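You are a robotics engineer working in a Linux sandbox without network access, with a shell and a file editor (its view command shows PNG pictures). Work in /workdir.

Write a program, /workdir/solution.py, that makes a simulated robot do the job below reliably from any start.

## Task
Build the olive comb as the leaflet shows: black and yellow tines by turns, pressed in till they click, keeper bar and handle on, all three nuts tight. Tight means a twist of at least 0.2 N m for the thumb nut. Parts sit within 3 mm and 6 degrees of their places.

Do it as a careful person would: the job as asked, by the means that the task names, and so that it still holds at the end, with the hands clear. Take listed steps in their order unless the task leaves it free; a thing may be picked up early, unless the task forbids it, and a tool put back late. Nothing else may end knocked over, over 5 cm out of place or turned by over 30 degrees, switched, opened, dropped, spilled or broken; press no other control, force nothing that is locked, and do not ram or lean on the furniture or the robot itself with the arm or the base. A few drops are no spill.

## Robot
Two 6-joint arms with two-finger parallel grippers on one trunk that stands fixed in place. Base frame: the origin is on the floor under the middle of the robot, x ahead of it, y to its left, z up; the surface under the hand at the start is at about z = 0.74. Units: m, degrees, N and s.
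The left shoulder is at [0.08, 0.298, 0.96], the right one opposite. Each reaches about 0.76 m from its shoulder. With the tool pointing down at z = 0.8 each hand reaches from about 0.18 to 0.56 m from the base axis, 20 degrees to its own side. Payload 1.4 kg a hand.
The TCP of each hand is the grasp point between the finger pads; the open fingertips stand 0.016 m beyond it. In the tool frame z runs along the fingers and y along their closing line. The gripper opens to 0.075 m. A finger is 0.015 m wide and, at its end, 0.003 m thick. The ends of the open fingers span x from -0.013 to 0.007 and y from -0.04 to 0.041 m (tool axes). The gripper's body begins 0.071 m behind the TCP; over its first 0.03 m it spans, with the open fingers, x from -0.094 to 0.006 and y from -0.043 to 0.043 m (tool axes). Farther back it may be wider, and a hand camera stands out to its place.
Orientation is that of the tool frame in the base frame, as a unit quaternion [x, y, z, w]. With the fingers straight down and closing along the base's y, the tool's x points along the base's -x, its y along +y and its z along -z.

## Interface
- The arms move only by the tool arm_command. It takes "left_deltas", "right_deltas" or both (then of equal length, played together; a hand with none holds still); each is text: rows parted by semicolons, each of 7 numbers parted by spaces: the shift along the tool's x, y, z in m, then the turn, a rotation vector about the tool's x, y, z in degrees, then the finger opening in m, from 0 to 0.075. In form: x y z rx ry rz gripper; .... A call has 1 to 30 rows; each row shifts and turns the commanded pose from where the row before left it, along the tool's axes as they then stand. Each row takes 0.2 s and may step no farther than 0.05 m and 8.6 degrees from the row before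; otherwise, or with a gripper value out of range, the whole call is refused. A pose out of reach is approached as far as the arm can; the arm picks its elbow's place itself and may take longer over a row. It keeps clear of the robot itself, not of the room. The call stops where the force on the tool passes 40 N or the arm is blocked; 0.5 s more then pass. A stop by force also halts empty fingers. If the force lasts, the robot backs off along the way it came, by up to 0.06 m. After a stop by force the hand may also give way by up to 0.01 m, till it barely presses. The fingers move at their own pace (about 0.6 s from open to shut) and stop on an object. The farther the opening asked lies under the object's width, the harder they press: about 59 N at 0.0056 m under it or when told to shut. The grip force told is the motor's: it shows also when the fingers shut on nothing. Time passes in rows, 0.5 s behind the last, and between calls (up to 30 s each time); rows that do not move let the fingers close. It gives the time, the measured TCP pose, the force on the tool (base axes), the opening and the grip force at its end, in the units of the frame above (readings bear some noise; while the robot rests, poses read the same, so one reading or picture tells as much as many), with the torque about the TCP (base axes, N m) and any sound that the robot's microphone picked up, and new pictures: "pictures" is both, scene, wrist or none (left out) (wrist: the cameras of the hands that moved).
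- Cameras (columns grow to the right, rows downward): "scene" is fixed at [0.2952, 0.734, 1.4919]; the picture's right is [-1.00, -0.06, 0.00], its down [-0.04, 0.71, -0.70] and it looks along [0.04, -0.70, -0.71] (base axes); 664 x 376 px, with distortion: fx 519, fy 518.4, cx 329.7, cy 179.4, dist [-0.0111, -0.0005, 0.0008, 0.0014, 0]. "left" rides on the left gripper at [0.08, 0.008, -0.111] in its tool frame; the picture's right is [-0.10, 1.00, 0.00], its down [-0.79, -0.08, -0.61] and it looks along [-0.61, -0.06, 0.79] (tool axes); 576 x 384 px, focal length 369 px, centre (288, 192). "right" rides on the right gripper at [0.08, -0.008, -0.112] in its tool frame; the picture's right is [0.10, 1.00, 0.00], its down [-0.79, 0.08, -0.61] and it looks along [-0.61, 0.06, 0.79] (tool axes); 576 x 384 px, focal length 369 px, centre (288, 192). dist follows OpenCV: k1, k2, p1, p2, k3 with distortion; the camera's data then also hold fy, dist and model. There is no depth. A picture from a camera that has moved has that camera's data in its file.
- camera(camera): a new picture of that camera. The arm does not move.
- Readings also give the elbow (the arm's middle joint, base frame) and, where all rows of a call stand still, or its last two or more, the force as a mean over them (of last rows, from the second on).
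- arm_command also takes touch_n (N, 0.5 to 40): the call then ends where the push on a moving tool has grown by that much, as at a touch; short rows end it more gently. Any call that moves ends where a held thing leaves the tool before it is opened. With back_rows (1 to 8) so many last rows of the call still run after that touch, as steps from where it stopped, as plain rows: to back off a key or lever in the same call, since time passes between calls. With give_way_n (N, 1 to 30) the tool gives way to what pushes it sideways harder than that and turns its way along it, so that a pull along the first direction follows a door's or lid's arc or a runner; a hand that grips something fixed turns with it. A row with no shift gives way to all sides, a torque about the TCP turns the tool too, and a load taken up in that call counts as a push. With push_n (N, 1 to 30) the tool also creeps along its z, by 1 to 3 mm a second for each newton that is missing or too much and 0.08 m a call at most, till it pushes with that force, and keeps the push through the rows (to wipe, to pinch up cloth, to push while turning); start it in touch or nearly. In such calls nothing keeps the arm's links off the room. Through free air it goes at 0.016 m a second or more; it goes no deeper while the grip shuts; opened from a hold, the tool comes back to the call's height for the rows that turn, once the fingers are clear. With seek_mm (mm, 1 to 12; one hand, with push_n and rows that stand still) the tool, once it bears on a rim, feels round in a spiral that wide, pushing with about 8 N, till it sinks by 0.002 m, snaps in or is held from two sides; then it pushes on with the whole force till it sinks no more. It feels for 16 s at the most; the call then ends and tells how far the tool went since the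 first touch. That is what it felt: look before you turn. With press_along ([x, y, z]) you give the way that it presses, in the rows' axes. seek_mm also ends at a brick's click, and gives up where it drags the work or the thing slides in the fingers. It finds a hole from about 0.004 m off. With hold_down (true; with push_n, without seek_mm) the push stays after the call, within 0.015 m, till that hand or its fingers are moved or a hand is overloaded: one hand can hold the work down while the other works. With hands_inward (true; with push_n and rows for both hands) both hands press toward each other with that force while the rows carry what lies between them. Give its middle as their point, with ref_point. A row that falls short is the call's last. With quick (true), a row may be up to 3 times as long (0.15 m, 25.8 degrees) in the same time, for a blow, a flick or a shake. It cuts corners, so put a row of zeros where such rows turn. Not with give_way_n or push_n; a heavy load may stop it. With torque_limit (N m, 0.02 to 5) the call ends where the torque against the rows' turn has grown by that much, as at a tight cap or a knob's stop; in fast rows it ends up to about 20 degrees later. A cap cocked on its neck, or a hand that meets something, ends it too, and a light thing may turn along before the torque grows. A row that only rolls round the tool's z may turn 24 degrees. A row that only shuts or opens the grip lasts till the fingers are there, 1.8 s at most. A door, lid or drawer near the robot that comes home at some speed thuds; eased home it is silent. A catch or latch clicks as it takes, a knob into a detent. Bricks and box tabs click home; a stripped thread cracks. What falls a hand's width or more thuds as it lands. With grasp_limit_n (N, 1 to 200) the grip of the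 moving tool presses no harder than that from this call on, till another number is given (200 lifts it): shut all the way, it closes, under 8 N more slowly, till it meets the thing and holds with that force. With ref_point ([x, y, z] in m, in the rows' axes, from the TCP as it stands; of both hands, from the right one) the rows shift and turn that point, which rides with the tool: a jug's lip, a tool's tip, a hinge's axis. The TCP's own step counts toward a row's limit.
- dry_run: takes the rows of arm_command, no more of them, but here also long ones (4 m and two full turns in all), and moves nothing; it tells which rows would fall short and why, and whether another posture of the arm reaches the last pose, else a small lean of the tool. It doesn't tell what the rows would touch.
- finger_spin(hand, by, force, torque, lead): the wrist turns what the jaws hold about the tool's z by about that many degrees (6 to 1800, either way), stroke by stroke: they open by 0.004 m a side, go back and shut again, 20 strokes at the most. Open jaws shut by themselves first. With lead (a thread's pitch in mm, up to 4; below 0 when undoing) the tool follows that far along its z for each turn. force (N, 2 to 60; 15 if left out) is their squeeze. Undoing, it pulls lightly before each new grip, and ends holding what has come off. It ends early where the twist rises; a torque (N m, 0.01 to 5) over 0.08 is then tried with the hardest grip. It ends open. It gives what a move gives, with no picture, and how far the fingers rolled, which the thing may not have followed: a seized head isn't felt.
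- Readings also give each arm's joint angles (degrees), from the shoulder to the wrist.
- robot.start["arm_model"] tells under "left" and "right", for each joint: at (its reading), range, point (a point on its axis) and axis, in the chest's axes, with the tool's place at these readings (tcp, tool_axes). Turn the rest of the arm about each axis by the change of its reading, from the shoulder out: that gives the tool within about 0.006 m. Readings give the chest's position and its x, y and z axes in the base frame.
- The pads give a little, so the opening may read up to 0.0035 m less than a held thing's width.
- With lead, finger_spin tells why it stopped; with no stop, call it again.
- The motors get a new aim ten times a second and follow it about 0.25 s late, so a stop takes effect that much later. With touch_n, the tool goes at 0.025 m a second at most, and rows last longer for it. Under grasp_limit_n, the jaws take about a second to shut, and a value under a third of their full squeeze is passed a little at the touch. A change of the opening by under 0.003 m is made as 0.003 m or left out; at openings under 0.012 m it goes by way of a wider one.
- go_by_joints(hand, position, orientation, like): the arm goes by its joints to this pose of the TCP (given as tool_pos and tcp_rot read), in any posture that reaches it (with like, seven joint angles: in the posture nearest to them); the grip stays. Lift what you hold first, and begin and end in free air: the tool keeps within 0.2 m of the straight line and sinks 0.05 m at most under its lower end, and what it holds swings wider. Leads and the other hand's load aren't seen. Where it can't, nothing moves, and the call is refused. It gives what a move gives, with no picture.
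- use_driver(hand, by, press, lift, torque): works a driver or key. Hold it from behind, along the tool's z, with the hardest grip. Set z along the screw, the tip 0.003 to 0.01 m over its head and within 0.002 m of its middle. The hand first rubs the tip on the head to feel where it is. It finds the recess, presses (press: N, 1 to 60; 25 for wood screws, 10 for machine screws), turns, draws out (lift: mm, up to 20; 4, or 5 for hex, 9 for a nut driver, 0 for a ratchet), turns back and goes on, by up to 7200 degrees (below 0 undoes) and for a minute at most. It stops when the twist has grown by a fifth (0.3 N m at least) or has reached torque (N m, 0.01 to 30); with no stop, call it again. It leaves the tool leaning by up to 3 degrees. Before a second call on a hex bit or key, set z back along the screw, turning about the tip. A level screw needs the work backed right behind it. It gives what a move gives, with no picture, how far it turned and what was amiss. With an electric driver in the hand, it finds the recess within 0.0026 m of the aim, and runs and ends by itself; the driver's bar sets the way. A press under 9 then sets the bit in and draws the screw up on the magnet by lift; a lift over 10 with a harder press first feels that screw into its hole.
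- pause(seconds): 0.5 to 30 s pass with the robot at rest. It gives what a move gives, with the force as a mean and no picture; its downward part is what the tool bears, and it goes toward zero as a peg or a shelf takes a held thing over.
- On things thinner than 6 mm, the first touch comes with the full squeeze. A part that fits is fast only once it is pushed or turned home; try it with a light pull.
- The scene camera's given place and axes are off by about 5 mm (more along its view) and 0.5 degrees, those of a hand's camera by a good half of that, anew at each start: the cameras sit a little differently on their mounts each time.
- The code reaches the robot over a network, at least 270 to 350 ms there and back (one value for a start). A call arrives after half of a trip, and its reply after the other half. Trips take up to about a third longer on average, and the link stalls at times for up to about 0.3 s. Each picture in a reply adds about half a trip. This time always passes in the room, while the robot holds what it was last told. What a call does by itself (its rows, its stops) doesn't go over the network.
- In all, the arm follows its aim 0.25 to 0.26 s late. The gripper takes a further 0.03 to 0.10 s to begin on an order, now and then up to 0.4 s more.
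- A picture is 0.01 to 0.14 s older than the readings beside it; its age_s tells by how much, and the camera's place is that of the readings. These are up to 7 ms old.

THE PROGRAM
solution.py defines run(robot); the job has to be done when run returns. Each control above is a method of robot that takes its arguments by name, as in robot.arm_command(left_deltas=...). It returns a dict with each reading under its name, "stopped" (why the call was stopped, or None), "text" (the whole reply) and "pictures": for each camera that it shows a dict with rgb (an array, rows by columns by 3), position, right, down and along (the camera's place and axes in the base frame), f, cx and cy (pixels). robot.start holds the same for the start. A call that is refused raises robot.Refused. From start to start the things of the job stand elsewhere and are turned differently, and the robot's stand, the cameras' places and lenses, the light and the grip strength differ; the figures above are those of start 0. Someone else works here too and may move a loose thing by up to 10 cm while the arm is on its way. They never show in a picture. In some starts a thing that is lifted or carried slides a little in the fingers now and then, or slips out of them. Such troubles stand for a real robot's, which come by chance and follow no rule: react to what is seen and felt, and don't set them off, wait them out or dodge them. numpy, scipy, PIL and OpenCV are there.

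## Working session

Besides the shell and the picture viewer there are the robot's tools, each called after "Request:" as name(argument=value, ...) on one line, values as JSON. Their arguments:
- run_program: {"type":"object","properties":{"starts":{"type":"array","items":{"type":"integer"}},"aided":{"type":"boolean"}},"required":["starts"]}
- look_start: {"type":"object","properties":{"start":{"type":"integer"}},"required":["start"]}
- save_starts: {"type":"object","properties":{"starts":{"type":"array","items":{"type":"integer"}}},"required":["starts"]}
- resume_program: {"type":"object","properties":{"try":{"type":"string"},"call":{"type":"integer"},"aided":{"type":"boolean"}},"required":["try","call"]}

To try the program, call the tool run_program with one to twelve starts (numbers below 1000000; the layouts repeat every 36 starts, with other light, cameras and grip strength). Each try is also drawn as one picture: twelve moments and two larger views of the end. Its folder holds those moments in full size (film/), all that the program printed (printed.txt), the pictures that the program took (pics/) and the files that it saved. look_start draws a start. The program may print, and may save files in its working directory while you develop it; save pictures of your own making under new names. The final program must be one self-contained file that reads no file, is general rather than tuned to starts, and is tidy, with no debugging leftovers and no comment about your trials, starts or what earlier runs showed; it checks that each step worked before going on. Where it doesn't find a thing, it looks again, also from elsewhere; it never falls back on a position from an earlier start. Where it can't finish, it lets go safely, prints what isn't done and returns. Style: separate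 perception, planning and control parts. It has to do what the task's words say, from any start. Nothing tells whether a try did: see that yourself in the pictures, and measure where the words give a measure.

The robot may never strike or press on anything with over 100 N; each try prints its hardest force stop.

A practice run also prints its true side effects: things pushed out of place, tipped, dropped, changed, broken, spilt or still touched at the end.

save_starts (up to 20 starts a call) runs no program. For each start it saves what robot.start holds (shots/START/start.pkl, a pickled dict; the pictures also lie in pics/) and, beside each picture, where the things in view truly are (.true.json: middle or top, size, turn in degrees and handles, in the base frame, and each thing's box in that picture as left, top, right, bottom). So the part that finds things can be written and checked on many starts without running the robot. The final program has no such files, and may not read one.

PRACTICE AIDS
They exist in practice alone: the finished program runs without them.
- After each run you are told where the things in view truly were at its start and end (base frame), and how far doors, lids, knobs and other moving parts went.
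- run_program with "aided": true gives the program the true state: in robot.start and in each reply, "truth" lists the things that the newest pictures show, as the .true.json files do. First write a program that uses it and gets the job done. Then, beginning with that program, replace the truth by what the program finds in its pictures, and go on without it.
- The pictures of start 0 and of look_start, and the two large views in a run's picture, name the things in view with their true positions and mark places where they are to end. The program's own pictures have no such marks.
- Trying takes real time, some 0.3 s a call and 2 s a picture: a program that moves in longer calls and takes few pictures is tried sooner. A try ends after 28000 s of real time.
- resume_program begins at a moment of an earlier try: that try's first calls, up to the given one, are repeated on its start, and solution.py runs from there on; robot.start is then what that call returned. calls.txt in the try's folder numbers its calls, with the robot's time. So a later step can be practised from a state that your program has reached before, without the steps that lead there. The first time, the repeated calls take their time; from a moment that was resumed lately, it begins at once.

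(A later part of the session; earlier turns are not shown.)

```bash
cd /workdir && ls && wc -l src/*.py && cat src/e_grips.py
```

```text
build.py
dev
k0.py
mont.py
pics
runs
shots
solution.py
src
src_v0
src_v1
start0
tab.py
v
   203 src/a_geometry.py
   296 src/b_shapes.py
   643 src/c_perception.py
   147 src/d_planning.py
   398 src/e_grips.py
   194 src/f_control.py
   535 src/g_job.py
  2416 total


# =============================================================================================
# Planning: grips
# =============================================================================================

TAKING, LEAVING = 16 * MM, 9 * MM       # how much wider than a thing the fingers open


@dataclass(frozen=True)
class Step:
    """A part and its seat in the head's frame."""
    name: str
    seat: np.ndarray
    rise: float         # how far above the seat it begins to engage
    enough: float       # nearer to the seat than this, it has found its way
    post: np.ndarray = None     # for a nut on the bar, the head's frame with x towards the far end


class Grips:
    """The ways to hold a thing: tool poses in its frame, for each grip and each turn about its z
    that leaves the thing alike."""

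    def __init__(self, shape, turns, grips):
        grips = [(tool, width, *rest) for tool, width, *rest in grips
                 if room(hand_shape(round((width + LEAVING) / MM)), tool, shape.cloud) > 2 * MM]
        self.turns = np.array([turn(z=2 * np.pi * i / turns) for i in range(turns)])
        tools, self.widths, self.costs, self.for_fitting = map(np.array, zip(*grips))
        self.tools = self.turns @ tools[:, None]


def grips_at(points, width, depth, headings, leans, best_lean=0, cost=0.0, for_fitting=True):
    """Grips whose pads meet the thing beside a point, `depth` beyond the TCP (mm, degrees).

    Those that lean much serve only to fetch a thing from afar, and not to fit it.
    """
    return [(shift(*np.array(point) * MM) @ leaning(heading * DEG, lean * DEG)
             @ shift(z=-depth * MM), width * MM, cost + ((lean - best_lean) / 40)**2,
             for_fitting and lean - best_lean < 25)
            for point, heading, lean in grid(points, headings, leans)]


def tine_grips(height):
    """Grips for a tine that stands, and for one that has fallen."""
    fallen = [(0, 0, 32)]
    return (grips_at([(0, 0, height)], 9.4, 3, [0], (6, 14, 22, 30, 38, 46), 22)
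            + grips_at(fallen, 9.4, 14.5, [0], (56, 125, 138), 90, 2)
            + grips_at(fallen, 9.4, 12.5, [0], (70, 90, 110), 90, 2)
            + grips_at(fallen, 9.4, 14.5, [0], (-42, -55), -60, 3)
            + grips_at(fallen, 9.4, 12.5, [0], (-70, -90), -90, 2))


LEANS = (-10, 0, 10, 20, 30, 40, 48)
BLOCKS = [(143, 0, 21), (-143, 0, 21)]
GRIPS = {name: Grips(SHAPES[name], turns, grips) for name, turns, grips in [
    ("head", 1, grips_at([(0, -73, 10)], 32, 10.5, (90, -90), LEANS)
     + grips_at([(0, -80, 12.5)], 32, 13, [90], [53], cost=1)
     + grips_at(BLOCKS, 25, 10.5, (0, 180), LEANS, cost=6)
     + grips_at(BLOCKS, 31, 10.5, (90, -90), LEANS, cost=2)
     + grips_at([(0, 0, 18.5)], 18.2, 11.5, (0, 180), (-10, 0, 10, 20, 30))),
    ("bar", 2, grips_at([(0, 0, 6.5)], 24, 11.5, [0], (-6, 0, 6, 12))
     + grips_at([(0, 0, 6.5)], 24, 14, [0], (24, 36, 46))
     + grips_at([(-60, 0, 6.5), (60, 0, 6.5)], 24, 11.5, [0], (-10, 0, 10), 0, 4, False)
     + grips_at([(-120, 0, 6.5), (120, 0, 6.5)], 24, 11.5, [0], (-10, 0, 10), 0, 8, False)),
    ("handle", 1, grips_at([(0, 22, 13)], 26, 7, [90], (-10, 0, 10))
     + grips_at([(0, 22, 13)], 26, 7, [-90], (10, 20, 30), 15)
     + grips_at([(0, 22, 13), (0, -5, 13)], 26, 7, (90, -90), (-30, -20, *LEANS), 0, 0, False)),
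    *[(name, 24, grips_at([(0, 0, 11.5)], 27, 9.5, [0], LEANS, 10)
       + grips_at([(0, 0, 12.5)], 27, 13, [0], [53], 10)) for name in NUTS],
    *[(name, 24, tine_grips(40 if colour == YELLOW else 56)) for name, colour in TINES.items()]]}
GRIPS["far end"] = Grips(SHAPES["head"], 1, grips_at([(143, 0, 33)], 32, 11.5, (0, 180), LEANS))


def crowding(name, place, points, wider):
    """What the nearness of points and table costs each way to hold a thing: [grip, turn]."""
    grips = GRIPS[name]
    points = points[length(points - place[:3, 3]) < 0.35]
    clear = np.zeros(grips.tools.shape[:2])
    for grip, tools in enumerate(place @ grips.tools):
        hand = hand_shape(round(grips.widths[grip] / MM), round(wider / MM))
        over_table = apply(tools, hand.corners)[..., 2].min(1) > TABLE_Z
        for index in np.flatnonzero(over_table & (abs(tools[:, 2, 1]) < 0.3)):
            clear[grip, index] = room(hand, tools[index], points)
    return np.where(clear > 2 * MM, 3 * ramp(clear, 10 * MM, 0)**2, np.inf)


def hold_costs(world, name, places, crowded, reserve, rise=0.0):
    """What it costs to hold a thing at these places and above them: [place, side, grip, turn]."""
    grips = GRIPS[name]
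    costs = np.full((len(places), len(SIDES), *crowded.shape), np.inf, np.float32)
    free = np.isfinite(crowded) & (grips.for_fitting[:, None] | (rise == 0))
    tools = places[:, None] @ grips.tools[free]
    own = (crowded + grips.costs[:, None] / 2)[free]
    for index, side in enumerate(SIDES):
        costs[:, index, free] = own + np.max([effort(world, side, shift(z=z) @ tools, reserve)
                                              for z in {0.0, rise}], 0)
    return costs


def costs_at(world, name, place, wider, rise=0.0):
    """What it costs to hold a thing at one place among the other things: [side, grip, turn]."""
    crowded = crowding(name, place, obstacles(moved(world, name, place), [name]), wider)
    return hold_costs(world, name, place[None], crowded, SCANT, rise)[0]


def cheapest(costs):
    """The index of the least cost, or None if all are infinite."""
    return np.unravel_index(costs.argmin(), costs.shape) if np.isfinite(costs).any() else None


def plan_grip(world, name, target, rise=0.0):
    """The (side, grip, turn) with which to take a thing that is to go to a target, or None."""
    leaving = costs_at(world, name, target, LEAVING, rise).min(-1, keepdims=True)
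    return cheapest(costs_at(world, name, world.pose(name), TAKING) + leaving)


def can_take(world, name):
    return bool(cheapest(costs_at(world, name, world.pose(name), TAKING)))


STROKES = {8: 0.0, 4: 2.5}      # a stroke's length in turns of a nut's grips, and its cost


def stroke_costs(holding):
    """From the costs of holding a nut, those of turning it clockwise: [..., stroke]."""
    return np.stack([cost + np.max([np.roll(holding, i, -1) for i in range(count + 1)], 0)
                     for count, cost in STROKES.items()], -1)


def steadying_costs(world, step, places, reserve, without=()):
    """What it costs the other hand to steady the far end of the head at these places, while a nut
    is turned: [place, side that turns, grip]. Each hand has to keep to its own side."""
    if step.post is None:
        return np.zeros((len(places), len(SIDES), 1))
    crowded = crowding("far end", world.pose("head") @ step.post, obstacles(world, without), LEAVING)
    costs = hold_costs(world, "far end", places @ step.post, crowded, reserve)[..., 0]
    outward = (places @ step.post)[:, 1, 0, None] * [1, -1]
    return np.where(outward[..., None] > 0.35, costs, np.inf)[:, ::-1]


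def plan_stroke(world, step):
    """The side, first hold and angle of a stroke that turns a nut, and where on the head the other
    hand has to be; or None."""
    head = world.pose("head")
    steadying = steadying_costs(world, step, head[None], SCANT)[0]
    choice = cheapest(stroke_costs(costs_at(world, step.name, head @ step.seat, LEAVING)
                                   + steadying.min(1)[:, None, None]))
    if choice is None:
        return None
    side, grip, first, stroke = choice
    post = GRIPS["far end"].tools[steadying[side].argmin(), 0]
    return (SIDES[side], GRIPS[step.name].tools[grip, first], list(STROKES)[stroke] * 15 * DEG,
            None if step.post is None else step.post @ post)


# =============================================================================================
# Planning: places on the table
# =============================================================================================

FINGER_ROOM = 25 * MM
SETTING_DOWN = 6 * MM           # by which the head may miss its place


def moved(world, name, place, parent=None):
    """The world as it will be with a thing in another place."""
    then = world.fork()
    then.put(name, place, parent=parent)
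    return then


def foreseen(world, station, steps):
    """The world as it will be with the head at a station and these steps done."""
    then = moved(world, "head", station)
    for step in steps:
        then.put(step.name, step.seat, parent="head")
    return then


def footprint(name, place=np.eye(4)):
    return thinned(apply(place, SHAPES[name].cloud) * [1, 1, 0], 12 * MM)


def outline(world, name):
    """The footprint of a thing with all that is on it, in its frame."""
    return np.vstack([footprint(part, world.relative(part, name))
                      for part in world.family(name) if part in (name, "handle")])


def gaps(world, names, places, points):
    """How far, seen from above, points keep from these things at each of their places."""
    under = [footprint(name, world.pose(name)) for name in names if name in world.place]
    tree = cKDTree(np.vstack(under + [np.zeros((1, 3))])[:, :2])
    return tree.query(apply(places, points)[..., :2], distance_upper_bound=0.08)[0].min(-1)


def overhang(world, places, points):
    """How far points reach beyond what is known to be table, at each of their places."""
    spots = apply(places, points)[..., :2]
    return np.maximum(world.table[0] - spots, spots - world.table[1]).max((-1, -2))


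def table_places(world, name, spacing, yaws):
    """Places all over the table at which a thing would be well supported."""
    xs, ys = (np.arange(low, high, spacing) for low, high in zip(*world.table))
    places = on_table(*np.transpose(grid(xs, ys, yaws))) @ LYING[name]
    return places[overhang(world, places, 0.9 * footprint(name)) < 0]


def station_costs(world, places, steps, reserve):
    """The places at which the head could stand for these steps, and what each of them costs."""
    here, later = world.pose("head"), foreseen(world, np.eye(4), steps)

    def elsewhere():
        return (places != here).any((1, 2))

    costs = (4.0 * elsewhere() + 3 * length(places[:, :2, 3] - here[:2, 3])
             + 0.5 * abs(wrap(yaw_of(places) - yaw_of(here))))
    points = outline(later, "head")
    if later.parent["handle"] == "head":
        costs[overhang(world, places, apply(HANDLE_SEAT, np.array([[0, 20 * MM, 0]]))) > 0] = np.inf
    for name, least, enough in (("rack", 12 * MM, 40 * MM), ("leaflet", 20 * MM, 70 * MM)):
        gap = gaps(world, [name], places, points)
        costs += np.where(gap > least, 2 * ramp(gap, enough, least), np.inf)
    places, costs = places[np.isfinite(costs)], costs[np.isfinite(costs)]
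    costs += 3 * ramp(overhang(world, places, np.zeros((1, 3))), -70 * MM, -15 * MM)**2
    for name in world.loose_parts():
        in_the_way = gaps(world, [name], places, points) < FINGER_ROOM
        costs[in_the_way] += 1.5 if can_take(world, name) else np.inf

    def reserves():
        return reserve + SETTING_DOWN * elsewhere()[:, None]

    def off_head(then):
        return set(SHAPES) - set(then.family("head"))

    def holding(name, seat, then, rise):
        crowded = crowding(name, here @ seat, obstacles(then, off_head(then) | {name}), LEAVING)
        return hold_costs(world, name, places @ seat, crowded, reserves(), rise)

    for index in sorted(range(len(steps)), key=lambda i: GRIPS[steps[i].name].tools.size):
        step = steps[index]
        best = np.argsort(costs)[:min(np.isfinite(costs).sum(),
                                      2000000 // GRIPS[step.name].tools.size)]
        places, costs = places[best], costs[best]
        then = foreseen(world, here, steps[:index])
        held = holding(step.name, step.seat, then, step.rise)
        if step.name in NUTS:
            steadying = steadying_costs(then, step, places, reserves(), off_head(then))
            held = stroke_costs(held).min(-1) + steadying.min(-1)[..., None, None] / 2
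        if world.parent[step.name] == "rack":
            taken = costs_at(world, step.name, world.pose(step.name), TAKING)
            held = (held + taken.min(-1, keepdims=True)) / 3
        costs = costs + held.min((1, 2, 3))
    taken = costs_at(world, "head", here, TAKING)
    moving = (holding("head", np.eye(4), world, 0.0) + taken).min((1, 2, 3))
    costs = costs + elsewhere() * np.minimum(moving / 2, 6)
    return places[np.isfinite(costs)], costs[np.isfinite(costs)]


def stations(world, steps):
    """Places for the head, each with the first steps that it is good for; the best come first."""
    places = np.concatenate([world.pose("head")[None],
                             table_places(world, "head", 20 * MM, np.arange(0, 360, 10) * DEG)])
    breaks = [i for i, step in enumerate(steps) if step.name in ("bar", "handle") and i > 0]
    counts = sorted({len(steps), *breaks}, reverse=True)
    for reserve, count in dict.fromkeys(grid((AMPLE, SCANT), counts) + grid((AMPLE, SCANT), [1])):
        good, costs = station_costs(world, places, steps[:count], reserve)
        for index in np.argsort(costs)[[i for i in (0, 1, 3, 8, 20, 50) if i < len(costs)]]:
            yield good[index], steps[:count]


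def halts(world, then, name, onward):
    """Free places to which a thing can go now, and from which it can go on later.

    `then` is the later world, and `onward` what each side and grip will cost at the far end.
    """
    yaws = [0] if name in NUTS else np.arange(0, 360, 20) * DEG
    places = table_places(world, name, 25 * MM, yaws)
    others = set(SHAPES) - set(world.family(name))
    points = SHAPES[name].cloud[::5] if name in TINES else outline(world, name)
    gap = np.min([gaps(state, others, places, points) for state in (world, then)], 0)
    places, gap = places[gap > FINGER_ROOM], gap[gap > FINGER_ROOM]
    alone = crowding(name, on_table(0, 0, 0) @ LYING[name], np.zeros((1, 3)), TAKING)
    there = hold_costs(world, name, places, alone, AMPLE).min(-1)
    taken = costs_at(world, name, world.pose(name), TAKING).min(-1)
    costs = ((there + taken).min((1, 2)) + (there + onward).min((1, 2))
             + 2 * ramp(gap, 80 * MM, 0) + length(places[:, :3, 3] - world.pose(name)[:3, 3]))
    for _ in range(12):
        if not np.isfinite(costs).any():
            break
        place = places[costs.argmin()]
        costs[length(places[:, :3, 3] - place[:3, 3]) < 40 * MM] += 1
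        later = costs_at(then, name, place, TAKING).min(-1) + onward
        if cheapest(later) and plan_grip(world, name, place):
            yield place


def touches(name, way):
    """The ways to slide a thing: where to touch, from under its middle, the hold and the opening.

    The fingertips go behind it. A nut may lie too far off for that, but is light enough to go
    along under the flat of a finger, with the hand on its side to keep its camera off the table.
    """
    if name in NUTS:
        return [(shift(z=SHAPES[name].corners[:, 2].max()),
                 leaning(0, 76 * DEG) @ turn(z=roll * np.pi / 2)
                 @ shift(2 * MM, roll * (OPEN / 2 + 4 * MM), -8 * MM), OPEN) for roll in (1, -1)]
    return [(shift(*(-way * behind * MM), 7 * MM), leaning(0, lean * DEG) @ shift(z=-16 * MM),
             40 * MM) for lean, behind in grid((0, 20, -20, 35, 48), (26, 36, 48))]


def plan_slide(world, name):
    """The side, hold, opening and shift that slide a thing to where it can be gripped, or None."""
    place, others = world.pose(name), set(SHAPES) - {name}
    side, around = nearer_side(place[:3, 3]), obstacles(world, [name])
    way = unit(np.array([0.45, ARM_BASE[side][1, 3]]) - place[:2, 3])
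    slides = [shift(*(way * (far + 20) * MM)) for far in (20, 45, 70)
              if can_take(moved(world, name, shift(*(way * far * MM)) @ place), name)]
    if not slides or gaps(world, others, slides[0] @ place, footprint(name)) < 8 * MM:
        return None
    for aside, (touch, hold, opening) in grid((0, 12, -12, 25, -25), touches(name, way)):
        tool = shift(*place[:3, 3]) @ touch @ turn(z=bearing(side, place[:3, 3]) + aside * DEG) @ hold
        tools, hand = np.array([tool, slides[0] @ tool]), hand_shape(round(opening / MM))
        if (in_reach(world, side, tools, SCANT).all()
                and all(room(hand, tool, around) > 8 * MM for tool in tools)
                and (name in NUTS or room(hand, tool, obstacles(world, others)) > 5 * MM)):
            return side, inverse(place) @ tool, opening, slides[0]
    return None


def plan_clearing(world, name):
    """The (thing, place) move that lets a hand get at a thing behind it, or None."""
    def gets_at(then):
        return can_take(then, name) or plan_slide(then, name)

    for other in [*world.loose_parts(), "head"]:
        if other != name and gets_at(moved(world, other, np.eye(4))):
            for place in halts(world, world, other, 0.0):
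                if gets_at(moved(world, other, place)):
                    return other, place
    return None


def plan_arrangement(world, steps):
    """The (thing, place) moves that bring the first steps within reach, and how many of them."""
    for station, served in stations(world, steps):
        moves = moves_for(world.fork(), station, served)
        if moves is not None:
            return moves, len(served)
    raise Trouble(f"the {steps[0].name} cannot be brought to its place")


def moves_for(world, station, steps):
    """The moves that take the head to a station and have the parts at hand there, or None."""
    moves, names = [], [step.name for step in steps]
    for name in dict.fromkeys([names[0], *world.loose_parts()]):
        index = names.index(name) if name in names else len(names)
        then, onward = foreseen(world, station, steps[:index]), 0.0
        if name in names:
            seat = station @ steps[index].seat
            onward = costs_at(then, name, seat, LEAVING, steps[index].rise).min(-1)
            if not cheapest(onward) or (name in NUTS and not plan_stroke(then, steps[index])):
                return None
        if world.parent[name] == "head":
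            continue
        place = world.pose(name)
        at_hand = name not in names or cheapest(costs_at(then, name, place, TAKING).min(-1) + onward)
        if at_hand and gaps(then, then.family("head"), place, SHAPES[name].cloud) > 15 * MM:
            continue
        moves.append((name, next(halts(world, then, name, onward), None)))
        if moves[-1][1] is None:
            return None
        world.put(*moves[-1])
    if (station == world.pose("head")).all():
        return moves
    if not plan_grip(world, "head", station):
        onward = costs_at(world, "head", station, LEAVING).min(-1)
        moves.append(("head", next(halts(world, world, "head", onward), None)))
        if moves[-1][1] is None:
            return None
    return moves + [("head", station)]


def leaflet_steps(world):
    """The parts in the leaflet's order. Of like parts, the one nearest the head comes first."""
    def nearest_first(names):
        return sorted(names, key=lambda name: length(world.relative(name, "head")[:3, 3]))

    def onto(name, stud):
        return Step(name, shift(stud.x, stud.y, stud.seat), stud.top - stud.seat, 10 * MM)

    steps = [Step(name, shift(x, 0, SOCKET_TOP), TINE_PEG, 6.5 * MM)
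             for colour, sockets in ((YELLOW, SOCKET_X[1::2]), (BLACK, SOCKET_X[::2]))
             for name, x in zip(nearest_first(t for t in TINES if TINES[t] == colour), sockets)]
    nuts = nearest_first(NUTS)
    bar = Step("bar", BAR_SEAT, SOCKET_TOP + TINE_HEIGHT[BLACK] - BAR_SEAT[2, 3], 9 * MM)
    handle = Step("handle", HANDLE_SEAT, HANDLE_STUD.top - 7 * MM, 5.5 * MM)
    return [*steps, bar, *map(onto, nuts, BAR_STUDS), handle, onto(nuts[-1], HANDLE_STUD)]
```

```bash
cd /workdir && cat src/g_job.py
```

```text
# =============================================================================================
# Job: looking for things
# =============================================================================================

SEARCH_SPOTS = np.array(level([(0.3, -0.28), (0.5, -0.45), (0.5, -0.12), (0.3, 0.28), (0.5, 0.4),
                               (0.5, 0.12), (0.3, 0), (0.68, -0.25), (0.3, -0.55)], TABLE_Z))
BACK_OF_TABLE = np.array(level([(0.8, -0.15), (0.8, 0.2)], TABLE_Z + 0.1))


class Lookout:
    """Moves the cameras to find things."""

    def __init__(self, world, arms):
        self.world, self.arms = world, arms

    def survey(self, start):
        """Find all things, and what the cameras and the arms' readings are off by."""
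        world, arms = self.world, self.arms
        world.start_over()
        for side in SIDES:
            over_table = shift(0.35, ARM_BASE[side][1, 3], 0.97) @ leaning(0, 0)
            arms.travel(side, over_table, alone=False)
            world.mount[side] = fit_mount(side, [(arms.view(side), world.gap[side])])
            arms.park(side)
        for name in ("head", "bar", "handle", "rack", *NUTS):
            world.put(name, np.eye(4))
        for colour, slots in RACK_SLOTS.items():
            for tine, slot in zip((t for t in TINES if TINES[t] == colour), slots):
                world.put(tine, slot, spread(0.2, 0.1, 0.5, 0), "rack")
        scenes = [arms.view("scene"), arms.view("scene", start)]
        world.put("head", [*candidates(world, scenes, "head", WORK_AREA), on_table(0.4, 0, 0)][0])
        find_leaflet(world, scenes)
        self.find("head", scenes, "right")
        self.calibrate("right", "head", (50, -50))
        right = self.overviews(SEARCH_SPOTS[:3])
        for name in (*NUTS, "handle", "bar"):
            self.find(name, scenes[:1] + right, "right")
        left = self.overviews(SEARCH_SPOTS[3:5])
        self.find("rack", scenes[:1] + left, "left")
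        self.calibrate("left", "rack", (50, -50))
        self.link_arms()
        if not find_leaflet(world, scenes):
            find_leaflet(world, self.overviews(BACK_OF_TABLE))
        find_table(world, scenes[:1] + right + left)

    def overviews(self, spots):
        return list(filter(None, [self.view_of(spot, 0.42) for spot in spots]))

    def calibrate(self, side, name, rolls):
        """Look at a thing from several sides, which shows what the arm's readings are off by."""
        for roll in rolls:
            self.spot(side, name, self.world.pose(name), 0.3, roll * DEG)

    def link_arms(self):
        """Let the arms look at the head by turns, which ties together what the two of them see."""
        world, head = self.world, self.world.pose("head")
        view = self.view_of(head[:3, 3], 0.3, "left")
        if not (view and recognise(world, view, "head", head, unmoved=True)):
            raise Lost("head")
        self.calibrate("left", "head", [-50])
        view = self.view_of(head[:3, 3], 0.3, "right")
        if not (view and track(world, view, "head")):
            raise Lost("head")

    def view_of(self, point, distance, side=None, roll=0.0):
        """A view of a point from a hand's camera, or None."""
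        side = side or next(filter(self.world.held, SIDES), nearer_side(point))
        tool = viewpoint(self.world, side, point, distance, roll)
        if tool is None:
            return None
        self.arms.travel(side, tool)
        return self.arms.view(side)

    def spot(self, side, name, middle, distance, roll=0.0):
        """A view towards a pose in which a thing was made out, or None."""
        world, view = self.world, self.view_of(middle[:3, 3], distance, side, roll)
        if view and (track(world, view, name) or recognise(world, view, name, world.pose(name))):
            return view
        return None

    def searching_views(self, first):
        yield first
        for side in itertools.filterfalse(self.world.held, SIDES):
            self.arms.park(side)
        yield [self.arms.view("scene")]
        for spot in SEARCH_SPOTS:
            yield [self.view_of(spot, 0.4, roll=25 * DEG)]

    def find(self, name, first, side=None):
        """Search for a thing in some first views and then all over, and make sure from near."""
        for views in self.searching_views(first):
            for place in candidates(self.world, filter(None, views), name, WORK_AREA)[:2]:
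                near = self.view_of(place[:3, 3], 0.32, side)
                if near and recognise(self.world, near, name, place):
                    return
        raise Lost(name)

    def find_again(self, name, side=None):
        world, before = self.world, self.world.pose(name)
        view = self.view_of(before[:3, 3], 0.36, side)
        if not (view and (recognise(world, view, name, before) or track(world, view, name))):
            self.find(name, [view], side)

    def review(self, side, point):
        """Make sure that no loose part has been moved from round about a point."""
        view = self.view_of(point, 0.33, side)
        for name in self.world.loose_parts() if view else ():
            if track(self.world, view, name) is False:
                raise Lost(name)

    def glance(self, side, name):
        """Look at a thing, and at what the hand holds, from where the hand is.

        Tells whether the thing showed well.
        """
        view = self.arms.view(side)
        if self.world.held(side):
            track(self.world, view, self.world.held(side))
        before = self.world.pose(name)
        seen = track(self.world, view, name)
        if seen is False or displacement(name, before, self.world.pose(name)) > 14 * MM:
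            raise Lost(name)
        return seen

    def make_sure(self, side, name):
        """Glance at a thing; if that leaves doubt, look at it from a better place."""
        before = self.world.pose(name)
        if not self.glance(side, name):
            self.find_again(name, side)
            if displacement(name, before, self.world.pose(name)) > 14 * MM:
                raise Lost(name)

    def sits(self, side, step):
        """Whether a part shows on its seat."""
        for roll in (0, 50 * DEG, -50 * DEG):
            view = self.spot(side, "head", self.world.pose(step.name), 0.24, roll)
            height = view and height_over_seat(self.world, view, step.name, step.seat)
            if height is not None and height < 3 * MM:
                return True
        return False


# =============================================================================================
# Job: handling things
# =============================================================================================

CARRY_Z = TABLE_Z + 15 * MM
HOVER = 5 * MM
FEELING = [shift(radius * MM * np.cos(2.4 * i), radius * MM * np.sin(2.4 * i))
           for i, radius in enumerate([0, 0, 0, *np.linspace(0.8, 2.6, 9)])]
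STIRRING = [shift(radius * MM * np.cos(4.5 * radius), radius * MM * np.sin(4.5 * radius))
            for radius in 4 * np.sqrt(np.linspace(0, 1, 30))]
LIGHT_PUSH = 4


class Hands:
    """Takes things, one at a time, and puts them where they should go."""

    def __init__(self, world, arms, lookout):
        self.world, self.arms, self.lookout = world, arms, lookout
        self.side, self.grip, self.origin = "left", None, None
        self.intent = np.eye(4)     # the tool pose that the last move was for

    @property
    def load(self):
        return self.world.held(self.side)

    @property
    def leading_point(self):
        """The point of the load that has to find its seat, in the tool's frame."""
        return (self.world.place[self.load] @ shift(y=HANDLE_HOLE * (self.load == "handle")))[:3, 3]

    def reach_for(self, side, name, hold, opening, back, alone=True):
        """Bring the open fingers round a thing, guided by the hand's camera."""
        world, arms, base = self.world, self.arms, self.world.parent[name] or name
        self.intent = world.pose(name) @ hold
        least = TABLE_Z if length(arms.miss(side, world.pose(name))) < 50 * MM else TRAVEL_Z
        arms.travel(side, stand_off(world, side, world.pose(name) @ hold, back), least, alone)
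        self.lookout.make_sure(side, base)
        self.side, arms.opening[side] = side, opening
        arms.travel(side, world.pose(name) @ hold, TABLE_Z, alone)
        if base != "head":
            self.lookout.glance(side, base)
        if length(arms.miss(side, world.pose(name) @ hold) * [1, 1, 0.7]) > 7 * MM:
            raise Lost(base)
        arms.settle(side, world.pose(name) @ hold, 1.2 * MM)

    def take(self, name, choice):
        """Grip a thing as planned."""
        world, arms, grips = self.world, self.arms, GRIPS[name]
        side, grip, turned = SIDES[choice[0]], choice[1], grips.turns[choice[2]]
        hold, width, base = grips.tools[grip, 0], grips.widths[grip], world.parent[name] or name
        self.reach_for(side, name, turned @ hold, width + TAKING, 70 * MM)
        arms.set_fingers(side, 0)
        world.jostle(base, TOUCHED)
        if abs(world.gap[side] - width + MM) > 3 * MM:
            arms.set_fingers(side, width + TAKING)
            raise Lost(base)
        self.grip, self.origin = grip, (world.parent[name], world.place[name])
        world.put(name, world.pose(name) @ turned)
        world.clasp(name, side, hold, GRIPPED)

    def best_turn(self, place, rise):
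        """Of the turns that leave the load alike, the one that suits the hand at a place."""
        costs = costs_at(self.world, self.load, place, LEAVING, rise)
        choice = cheapest(costs[SIDES.index(self.side), self.grip])
        if not choice:
            raise Trouble(f"the place of the {self.load} is out of reach")
        return GRIPS[self.load].turns[choice]

    def set_down(self, place):
        """Lay the load on the table."""
        tool = place @ self.best_turn(place, 0.0) @ inverse(self.world.place[self.load])
        self.arms.travel(self.side, shift(z=HOVER) @ tool, CARRY_Z)
        self.arms.glide(self.side, shift(z=-MM) @ tool, 6 * MM, free=False)
        self.let_go(None, place)

    def insert(self, base, seat, rise, enough):
        """Let the load down onto its seat on another thing, feeling round till it sinks enough."""
        world, arms, side, name = self.world, self.arms, self.side, self.load
        seat = seat @ self.best_turn(world.pose(base) @ seat, rise)

        def tool(height):
            return shift(z=height) @ world.pose(base) @ seat @ inverse(world.place[name])

        def sink(aside):
            """Lower the load till it meets something; returns how far above its seat that is."""
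            for height in [*np.arange(rise - 10 * MM, 8 * MM, -22 * MM), -MM]:
                if arms.miss(side, tool(0))[2] > height:
                    arms.glide(side, aside @ tool(height), 6 * MM, free=False)
                if arms.miss(side, tool(0))[2] > height + 5 * MM:
                    break
            return arms.miss(side, tool(0))[2]

        self.intent = tool(0)
        for count, aside in enumerate(FEELING):
            if count % 4 == 0:
                offsets = (25 * MM, 45 * MM) if name == "bar" else (55 * MM, 0)
                arms.travel(side, stand_off(world, side, tool(rise + HOVER), *offsets), CARRY_Z)
                self.lookout.make_sure(side, base)
                arms.travel(side, tool(rise + HOVER), CARRY_Z)
                arms.settle(side, tool(rise + HOVER), 2 * MM, self.leading_point)
            self.lookout.glance(side, base)
            arms.settle(side, aside @ tool(rise + HOVER), 0.8 * MM, self.leading_point)
            above = sink(aside)
            if above > enough and name == "handle":
                arms.bear_down(side, STIRRING @ tool(above), world.pose(side)[:3, 3], LIGHT_PUSH)
                world.jostle(base, 2 * TOUCHED)
                above = sink(aside)
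            if above < enough:
                return
            world.jostle(base, TOUCHED / 2)
            arms.glide(side, aside @ tool(rise + HOVER))
        raise Trouble(f"the {name} does not go onto its seat")

    def let_go(self, base, place):
        """Open the fingers, and note where the load now is."""
        world, name = self.world, self.load
        world.put(name, place, SEATED if base else np.zeros(6), base)
        world.jostle(base or name, TOUCHED if base else NUDGED)
        self.arms.set_fingers(self.side, GRIPS[name].widths[self.grip] + LEAVING)

    def put_back(self):
        base, place = self.origin
        if base:
            self.insert(base, place, TINE_PEG, 5 * MM)
            self.let_go(base, place)
        else:
            self.set_down(place)

    def move(self, name, place):
        """Take a thing to another place on the table."""
        choice = plan_grip(self.world, name, place)
        if not choice:
            raise Trouble(f"the {name} cannot be moved")
        self.lookout.review(SIDES[choice[0]], place[:3, 3])
        self.take(name, choice)
        self.set_down(place)
        self.lookout.find_again(name, self.side)

    def slide(self, name, side, hold, opening, way):
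        """Touch a thing, and take it along the table."""
        world, arms = self.world, self.arms
        self.reach_for(side, name, shift(z=HOVER) @ hold, opening, 50 * MM)
        start = world.pose(name)
        tools = between(start, way @ start, np.linspace(-0.35, 1.2, 20).clip(0, 1)) @ hold
        push = LIGHT_PUSH * (name in NUTS) * ramp(np.arange(len(tools)), -1, 2)
        arms.glide(side, tools[0], free=False)
        arms.bear_down(side, tools, start[:3, 3], push)
        arms.glide(side, shift(z=HOVER) @ tools[-1])
        world.place[name] = way @ start
        world.jostle(name, NUDGED)
        self.lookout.find_again(name, side)

    def bring_within_reach(self, name):
        """If no hand can grip a loose part, slide it, or take away what lies before it."""
        for _ in range(3):
            if can_take(self.world, name):
                break
            if sliding := plan_slide(self.world, name):
                self.slide(name, *sliding)
            elif clearing := plan_clearing(self.world, name):
                self.move(*clearing)


# =============================================================================================
# Job: turning a nut
# =============================================================================================

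THREAD = 6.5 * MM       # a nut rests on its stud this far above its seat, till it is turned
SNUG = 0.15             # N m by which the twist grows when a nut has come down
TIGHT, VERY_TIGHT = 0.36, 0.48      # N m as they are read, which is with the wrist's friction
HOLD_DOWN = 33          # N that keep the comb from turning along, if the other hand cannot help
FOOTING = 18 * MM       # they do so better if they bear this much nearer to the head's middle


class NutRunner:
    """Runs a nut down its stud, stroke by stroke, and tightens it."""

    def __init__(self, hands, step):
        self.world, self.arms, self.hands, self.step = hands.world, hands.arms, hands, step
        self.push = HOLD_DOWN if step.post is None else 0
        self.side = self.hold = self.span = None

    @property
    def nut(self):
        return self.world.pose(self.step.name)

    @property
    def height(self):
        return self.world.place[self.step.name][2, 3] - self.step.seat[2, 3]

    def tools(self, angles):
        return np.array([self.nut @ turn(z=-angle) @ self.hold for angle in angles])

    def bear(self, angles, forces, **options):
        inward = unit((self.world.pose("head") - self.nut)[:3, 3] * [1, 1, 0])
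        return self.arms.bear_down(self.side, self.tools(angles),
                                   self.nut[:3, 3] + FOOTING * inward, forces, **options)

    def aim(self):
        """Put one hand's open fingers round the nut, and the other's astride the comb's far end."""
        world, hands, name = self.world, self.hands, self.step.name
        plan = plan_stroke(world, self.step)
        if not plan:
            raise Trouble(f"the {name} cannot be turned where it is")
        self.side, self.hold, self.span, post = plan

        def unsteadied(within):
            return post is not None and length(
                self.arms.miss(OTHER[self.side], world.pose("head") @ post)) > within

        if unsteadied(12 * MM):
            hands.reach_for(OTHER[self.side], "head", post, GRIPS["far end"].widths[0] + LEAVING,
                            70 * MM)
        hands.reach_for(self.side, name, self.hold, NUT_WIDTH + LEAVING, 55 * MM, post is None)
        if unsteadied(18 * MM):
            raise Lost("head")

    def grip(self, firm):
        self.arms.set_fingers(self.side, 0, FULL_GRIP if firm else 15)
        if abs(self.world.gap[self.side] - NUT_WIDTH + MM) > 3 * MM:
            self.arms.set_fingers(self.side, NUT_WIDTH + LEAVING)
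            raise Lost("head")
        if firm and self.push:
            self.bear([0] * 4, np.linspace(6, self.push, 4))

    def release(self, under_load, drift):
        """Let go of the nut, and note how far it has gone down and the head may have turned."""
        world, name = self.world, self.step.name
        angle = -yaw_of(inverse(self.nut) @ world.pose(self.side) @ inverse(self.hold))
        if under_load:
            self.bear([angle - 2 * DEG] * 4, np.linspace(self.push, 0, 4))
        self.arms.set_fingers(self.side, NUT_WIDTH + LEAVING)
        sunk = min(PITCH * angle / (2 * np.pi), self.height)
        world.place[name] = shift(z=-sunk) @ world.place[name]
        world.loosen_about("head", self.nut, spread(1.5, 0, 0, drift))

    def stroke(self):
        """Grip the nut, turn it and let it go. Tells whether it became snug."""
        firm = self.height < 1.4 * PITCH
        self.grip(firm)
        angles = np.arange(self.span, DEG, -15 * DEG)[::-1]
        free = self.bear(angles, self.push * firm, torque_limit=SNUG)
        snug = "torque" in (self.arms.reply["stopped"] or "")
        self.release(self.push and firm and free, 0.6 if free else 3)
        if not free and not snug:
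            raise Trouble(f"the {self.side} arm was stopped as it turned the {self.step.name}")
        return snug

    def run_down(self):
        turned = 0.0
        for strokes in itertools.count():
            if strokes % 4 == 0:
                self.aim()
            else:
                back = self.tools(np.arange(0, self.span - DEG, 15 * DEG)[::-1])
                self.arms.follow(self.side, self.world.joints_for(self.side, back)[0], quick=True)
            if self.stroke():
                return
            turned += self.span
            if turned / (2 * np.pi) > 1.6 * THREAD / PITCH:
                raise Trouble(f"the {self.step.name} does not take the thread")

    def wring(self):
        """Turn the snug nut on, little by little. Tells whether it came to bear enough twist."""
        self.aim()
        self.grip(firm=True)
        twists = []
        for angle in np.arange(4, 34 if self.push else 50, 4) * DEG:
            self.bear([angle], self.push)
            twists.append(self.arms.twist(self.side, self.nut[:3, 3]))
            if len(twists) >= 4 and np.mean(twists[-4:]) >= VERY_TIGHT:
                break
        self.release(True, 5)
        return np.mean(twists[-4:]) >= TIGHT

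    def tighten(self):
        for _ in range(2):
            self.run_down()
            if self.wring():
                return
        raise Trouble(f"the {self.step.name} does not get tight")


# =============================================================================================
# Job: the steps
# =============================================================================================

SURVEYS, TRIES = 3, 12


class Job:
    def __init__(self, robot):
        self.start = robot.start
        self.world = World(robot.start["pictures"]["scene"])
        self.arms = Arms(robot, self.world)
        self.lookout = Lookout(self.world, self.arms)
        self.hands = Hands(self.world, self.arms, self.lookout)
        self.steps, self.slack_nuts = None, set(NUTS)
        self.arranged = 0       # the number of next steps for which the things are well placed

    def build(self):
        self.look_round()
        while self.steps:
            self.persist(self.steps[0])
            self.steps.pop(0)

    def look_round(self):
        for _ in range(SURVEYS):
            try:
                self.lookout.survey(self.start)
                self.steps = leaflet_steps(self.world)
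                return
            except Trouble as new:
                trouble = new
        raise trouble

    def persist(self, step):
        """Do a step; after trouble, set right what can be set right and go on with it."""
        trouble = None
        for _ in range(TRIES):
            try:
                if isinstance(trouble, Lost):
                    self.lookout.find_again(trouble.name)
                elif trouble and self.hands.load:
                    self.hands.put_back()
                return self.do(step)
            except Trouble as new:
                trouble, self.arranged = new, 0
                self.world.mishaps.append(self.hands.intent)
        raise trouble

    def arrange(self):
        for name in self.world.loose_parts():
            self.hands.bring_within_reach(name)
        moves, served = plan_arrangement(self.world, self.steps)
        for name, place in moves:
            self.hands.move(name, place)
        self.arranged = served

    def do(self, step):
        if self.arranged <= 0 and not self.hands.load:
            self.arrange()
        if self.world.parent[step.name] != "head":
            self.fit(step)
        if step.name in self.slack_nuts:
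            NutRunner(self.hands, step).tighten()
            self.slack_nuts.remove(step.name)
            self.arranged = 0       # the head has crept while the nut was turned
        if step.name not in TINES and not self.lookout.sits(self.hands.side, step):
            raise Trouble(f"the {step.name} does not sit on its seat")
        self.arranged -= 1

    def fit(self, step):
        world, arms, hands, name = self.world, self.arms, self.hands, step.name
        if hands.load not in (None, name):
            hands.put_back()
        if not hands.load:
            choice = plan_grip(world, name, world.pose("head") @ step.seat, step.rise)
            if not choice:
                raise Trouble(f"the {name} or its seat is out of reach")
            hands.take(name, choice)
        clicks = arms.clicks
        hands.insert("head", step.seat, step.rise, step.enough)
        for force in (22, 29, 36) if name in TINES else ():
            if arms.clicks == clicks:
                arms.press(hands.side, world.pose(name)[:3, 3], force)
        if name in TINES and arms.clicks == clicks:
            raise Trouble(f"the {name} does not click")
        hands.let_go("head", shift(z=THREAD * (name in NUTS)) @ step.seat)

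    def withdraw(self):
        """Let go of what is still held, and take the hands clear."""
        with contextlib.suppress(Trouble):
            if self.hands.load:
                self.hands.put_back()
        for side in SIDES:
            with contextlib.suppress(Trouble):
                if self.world.held(side):
                    self.arms.touch_down(side)
                    self.hands.let_go(None, self.world.pose(self.hands.load))
                self.arms.park(side)


def run(robot):
    job = Job(robot)
    try:
        job.build()
    except (Trouble, robot.Refused) as trouble:
        undone = ", ".join(step.name for step in job.steps) if job.steps else "the whole comb"
        print(f"Stopped because {trouble}. Not done: {undone}.")
    job.withdraw()
```

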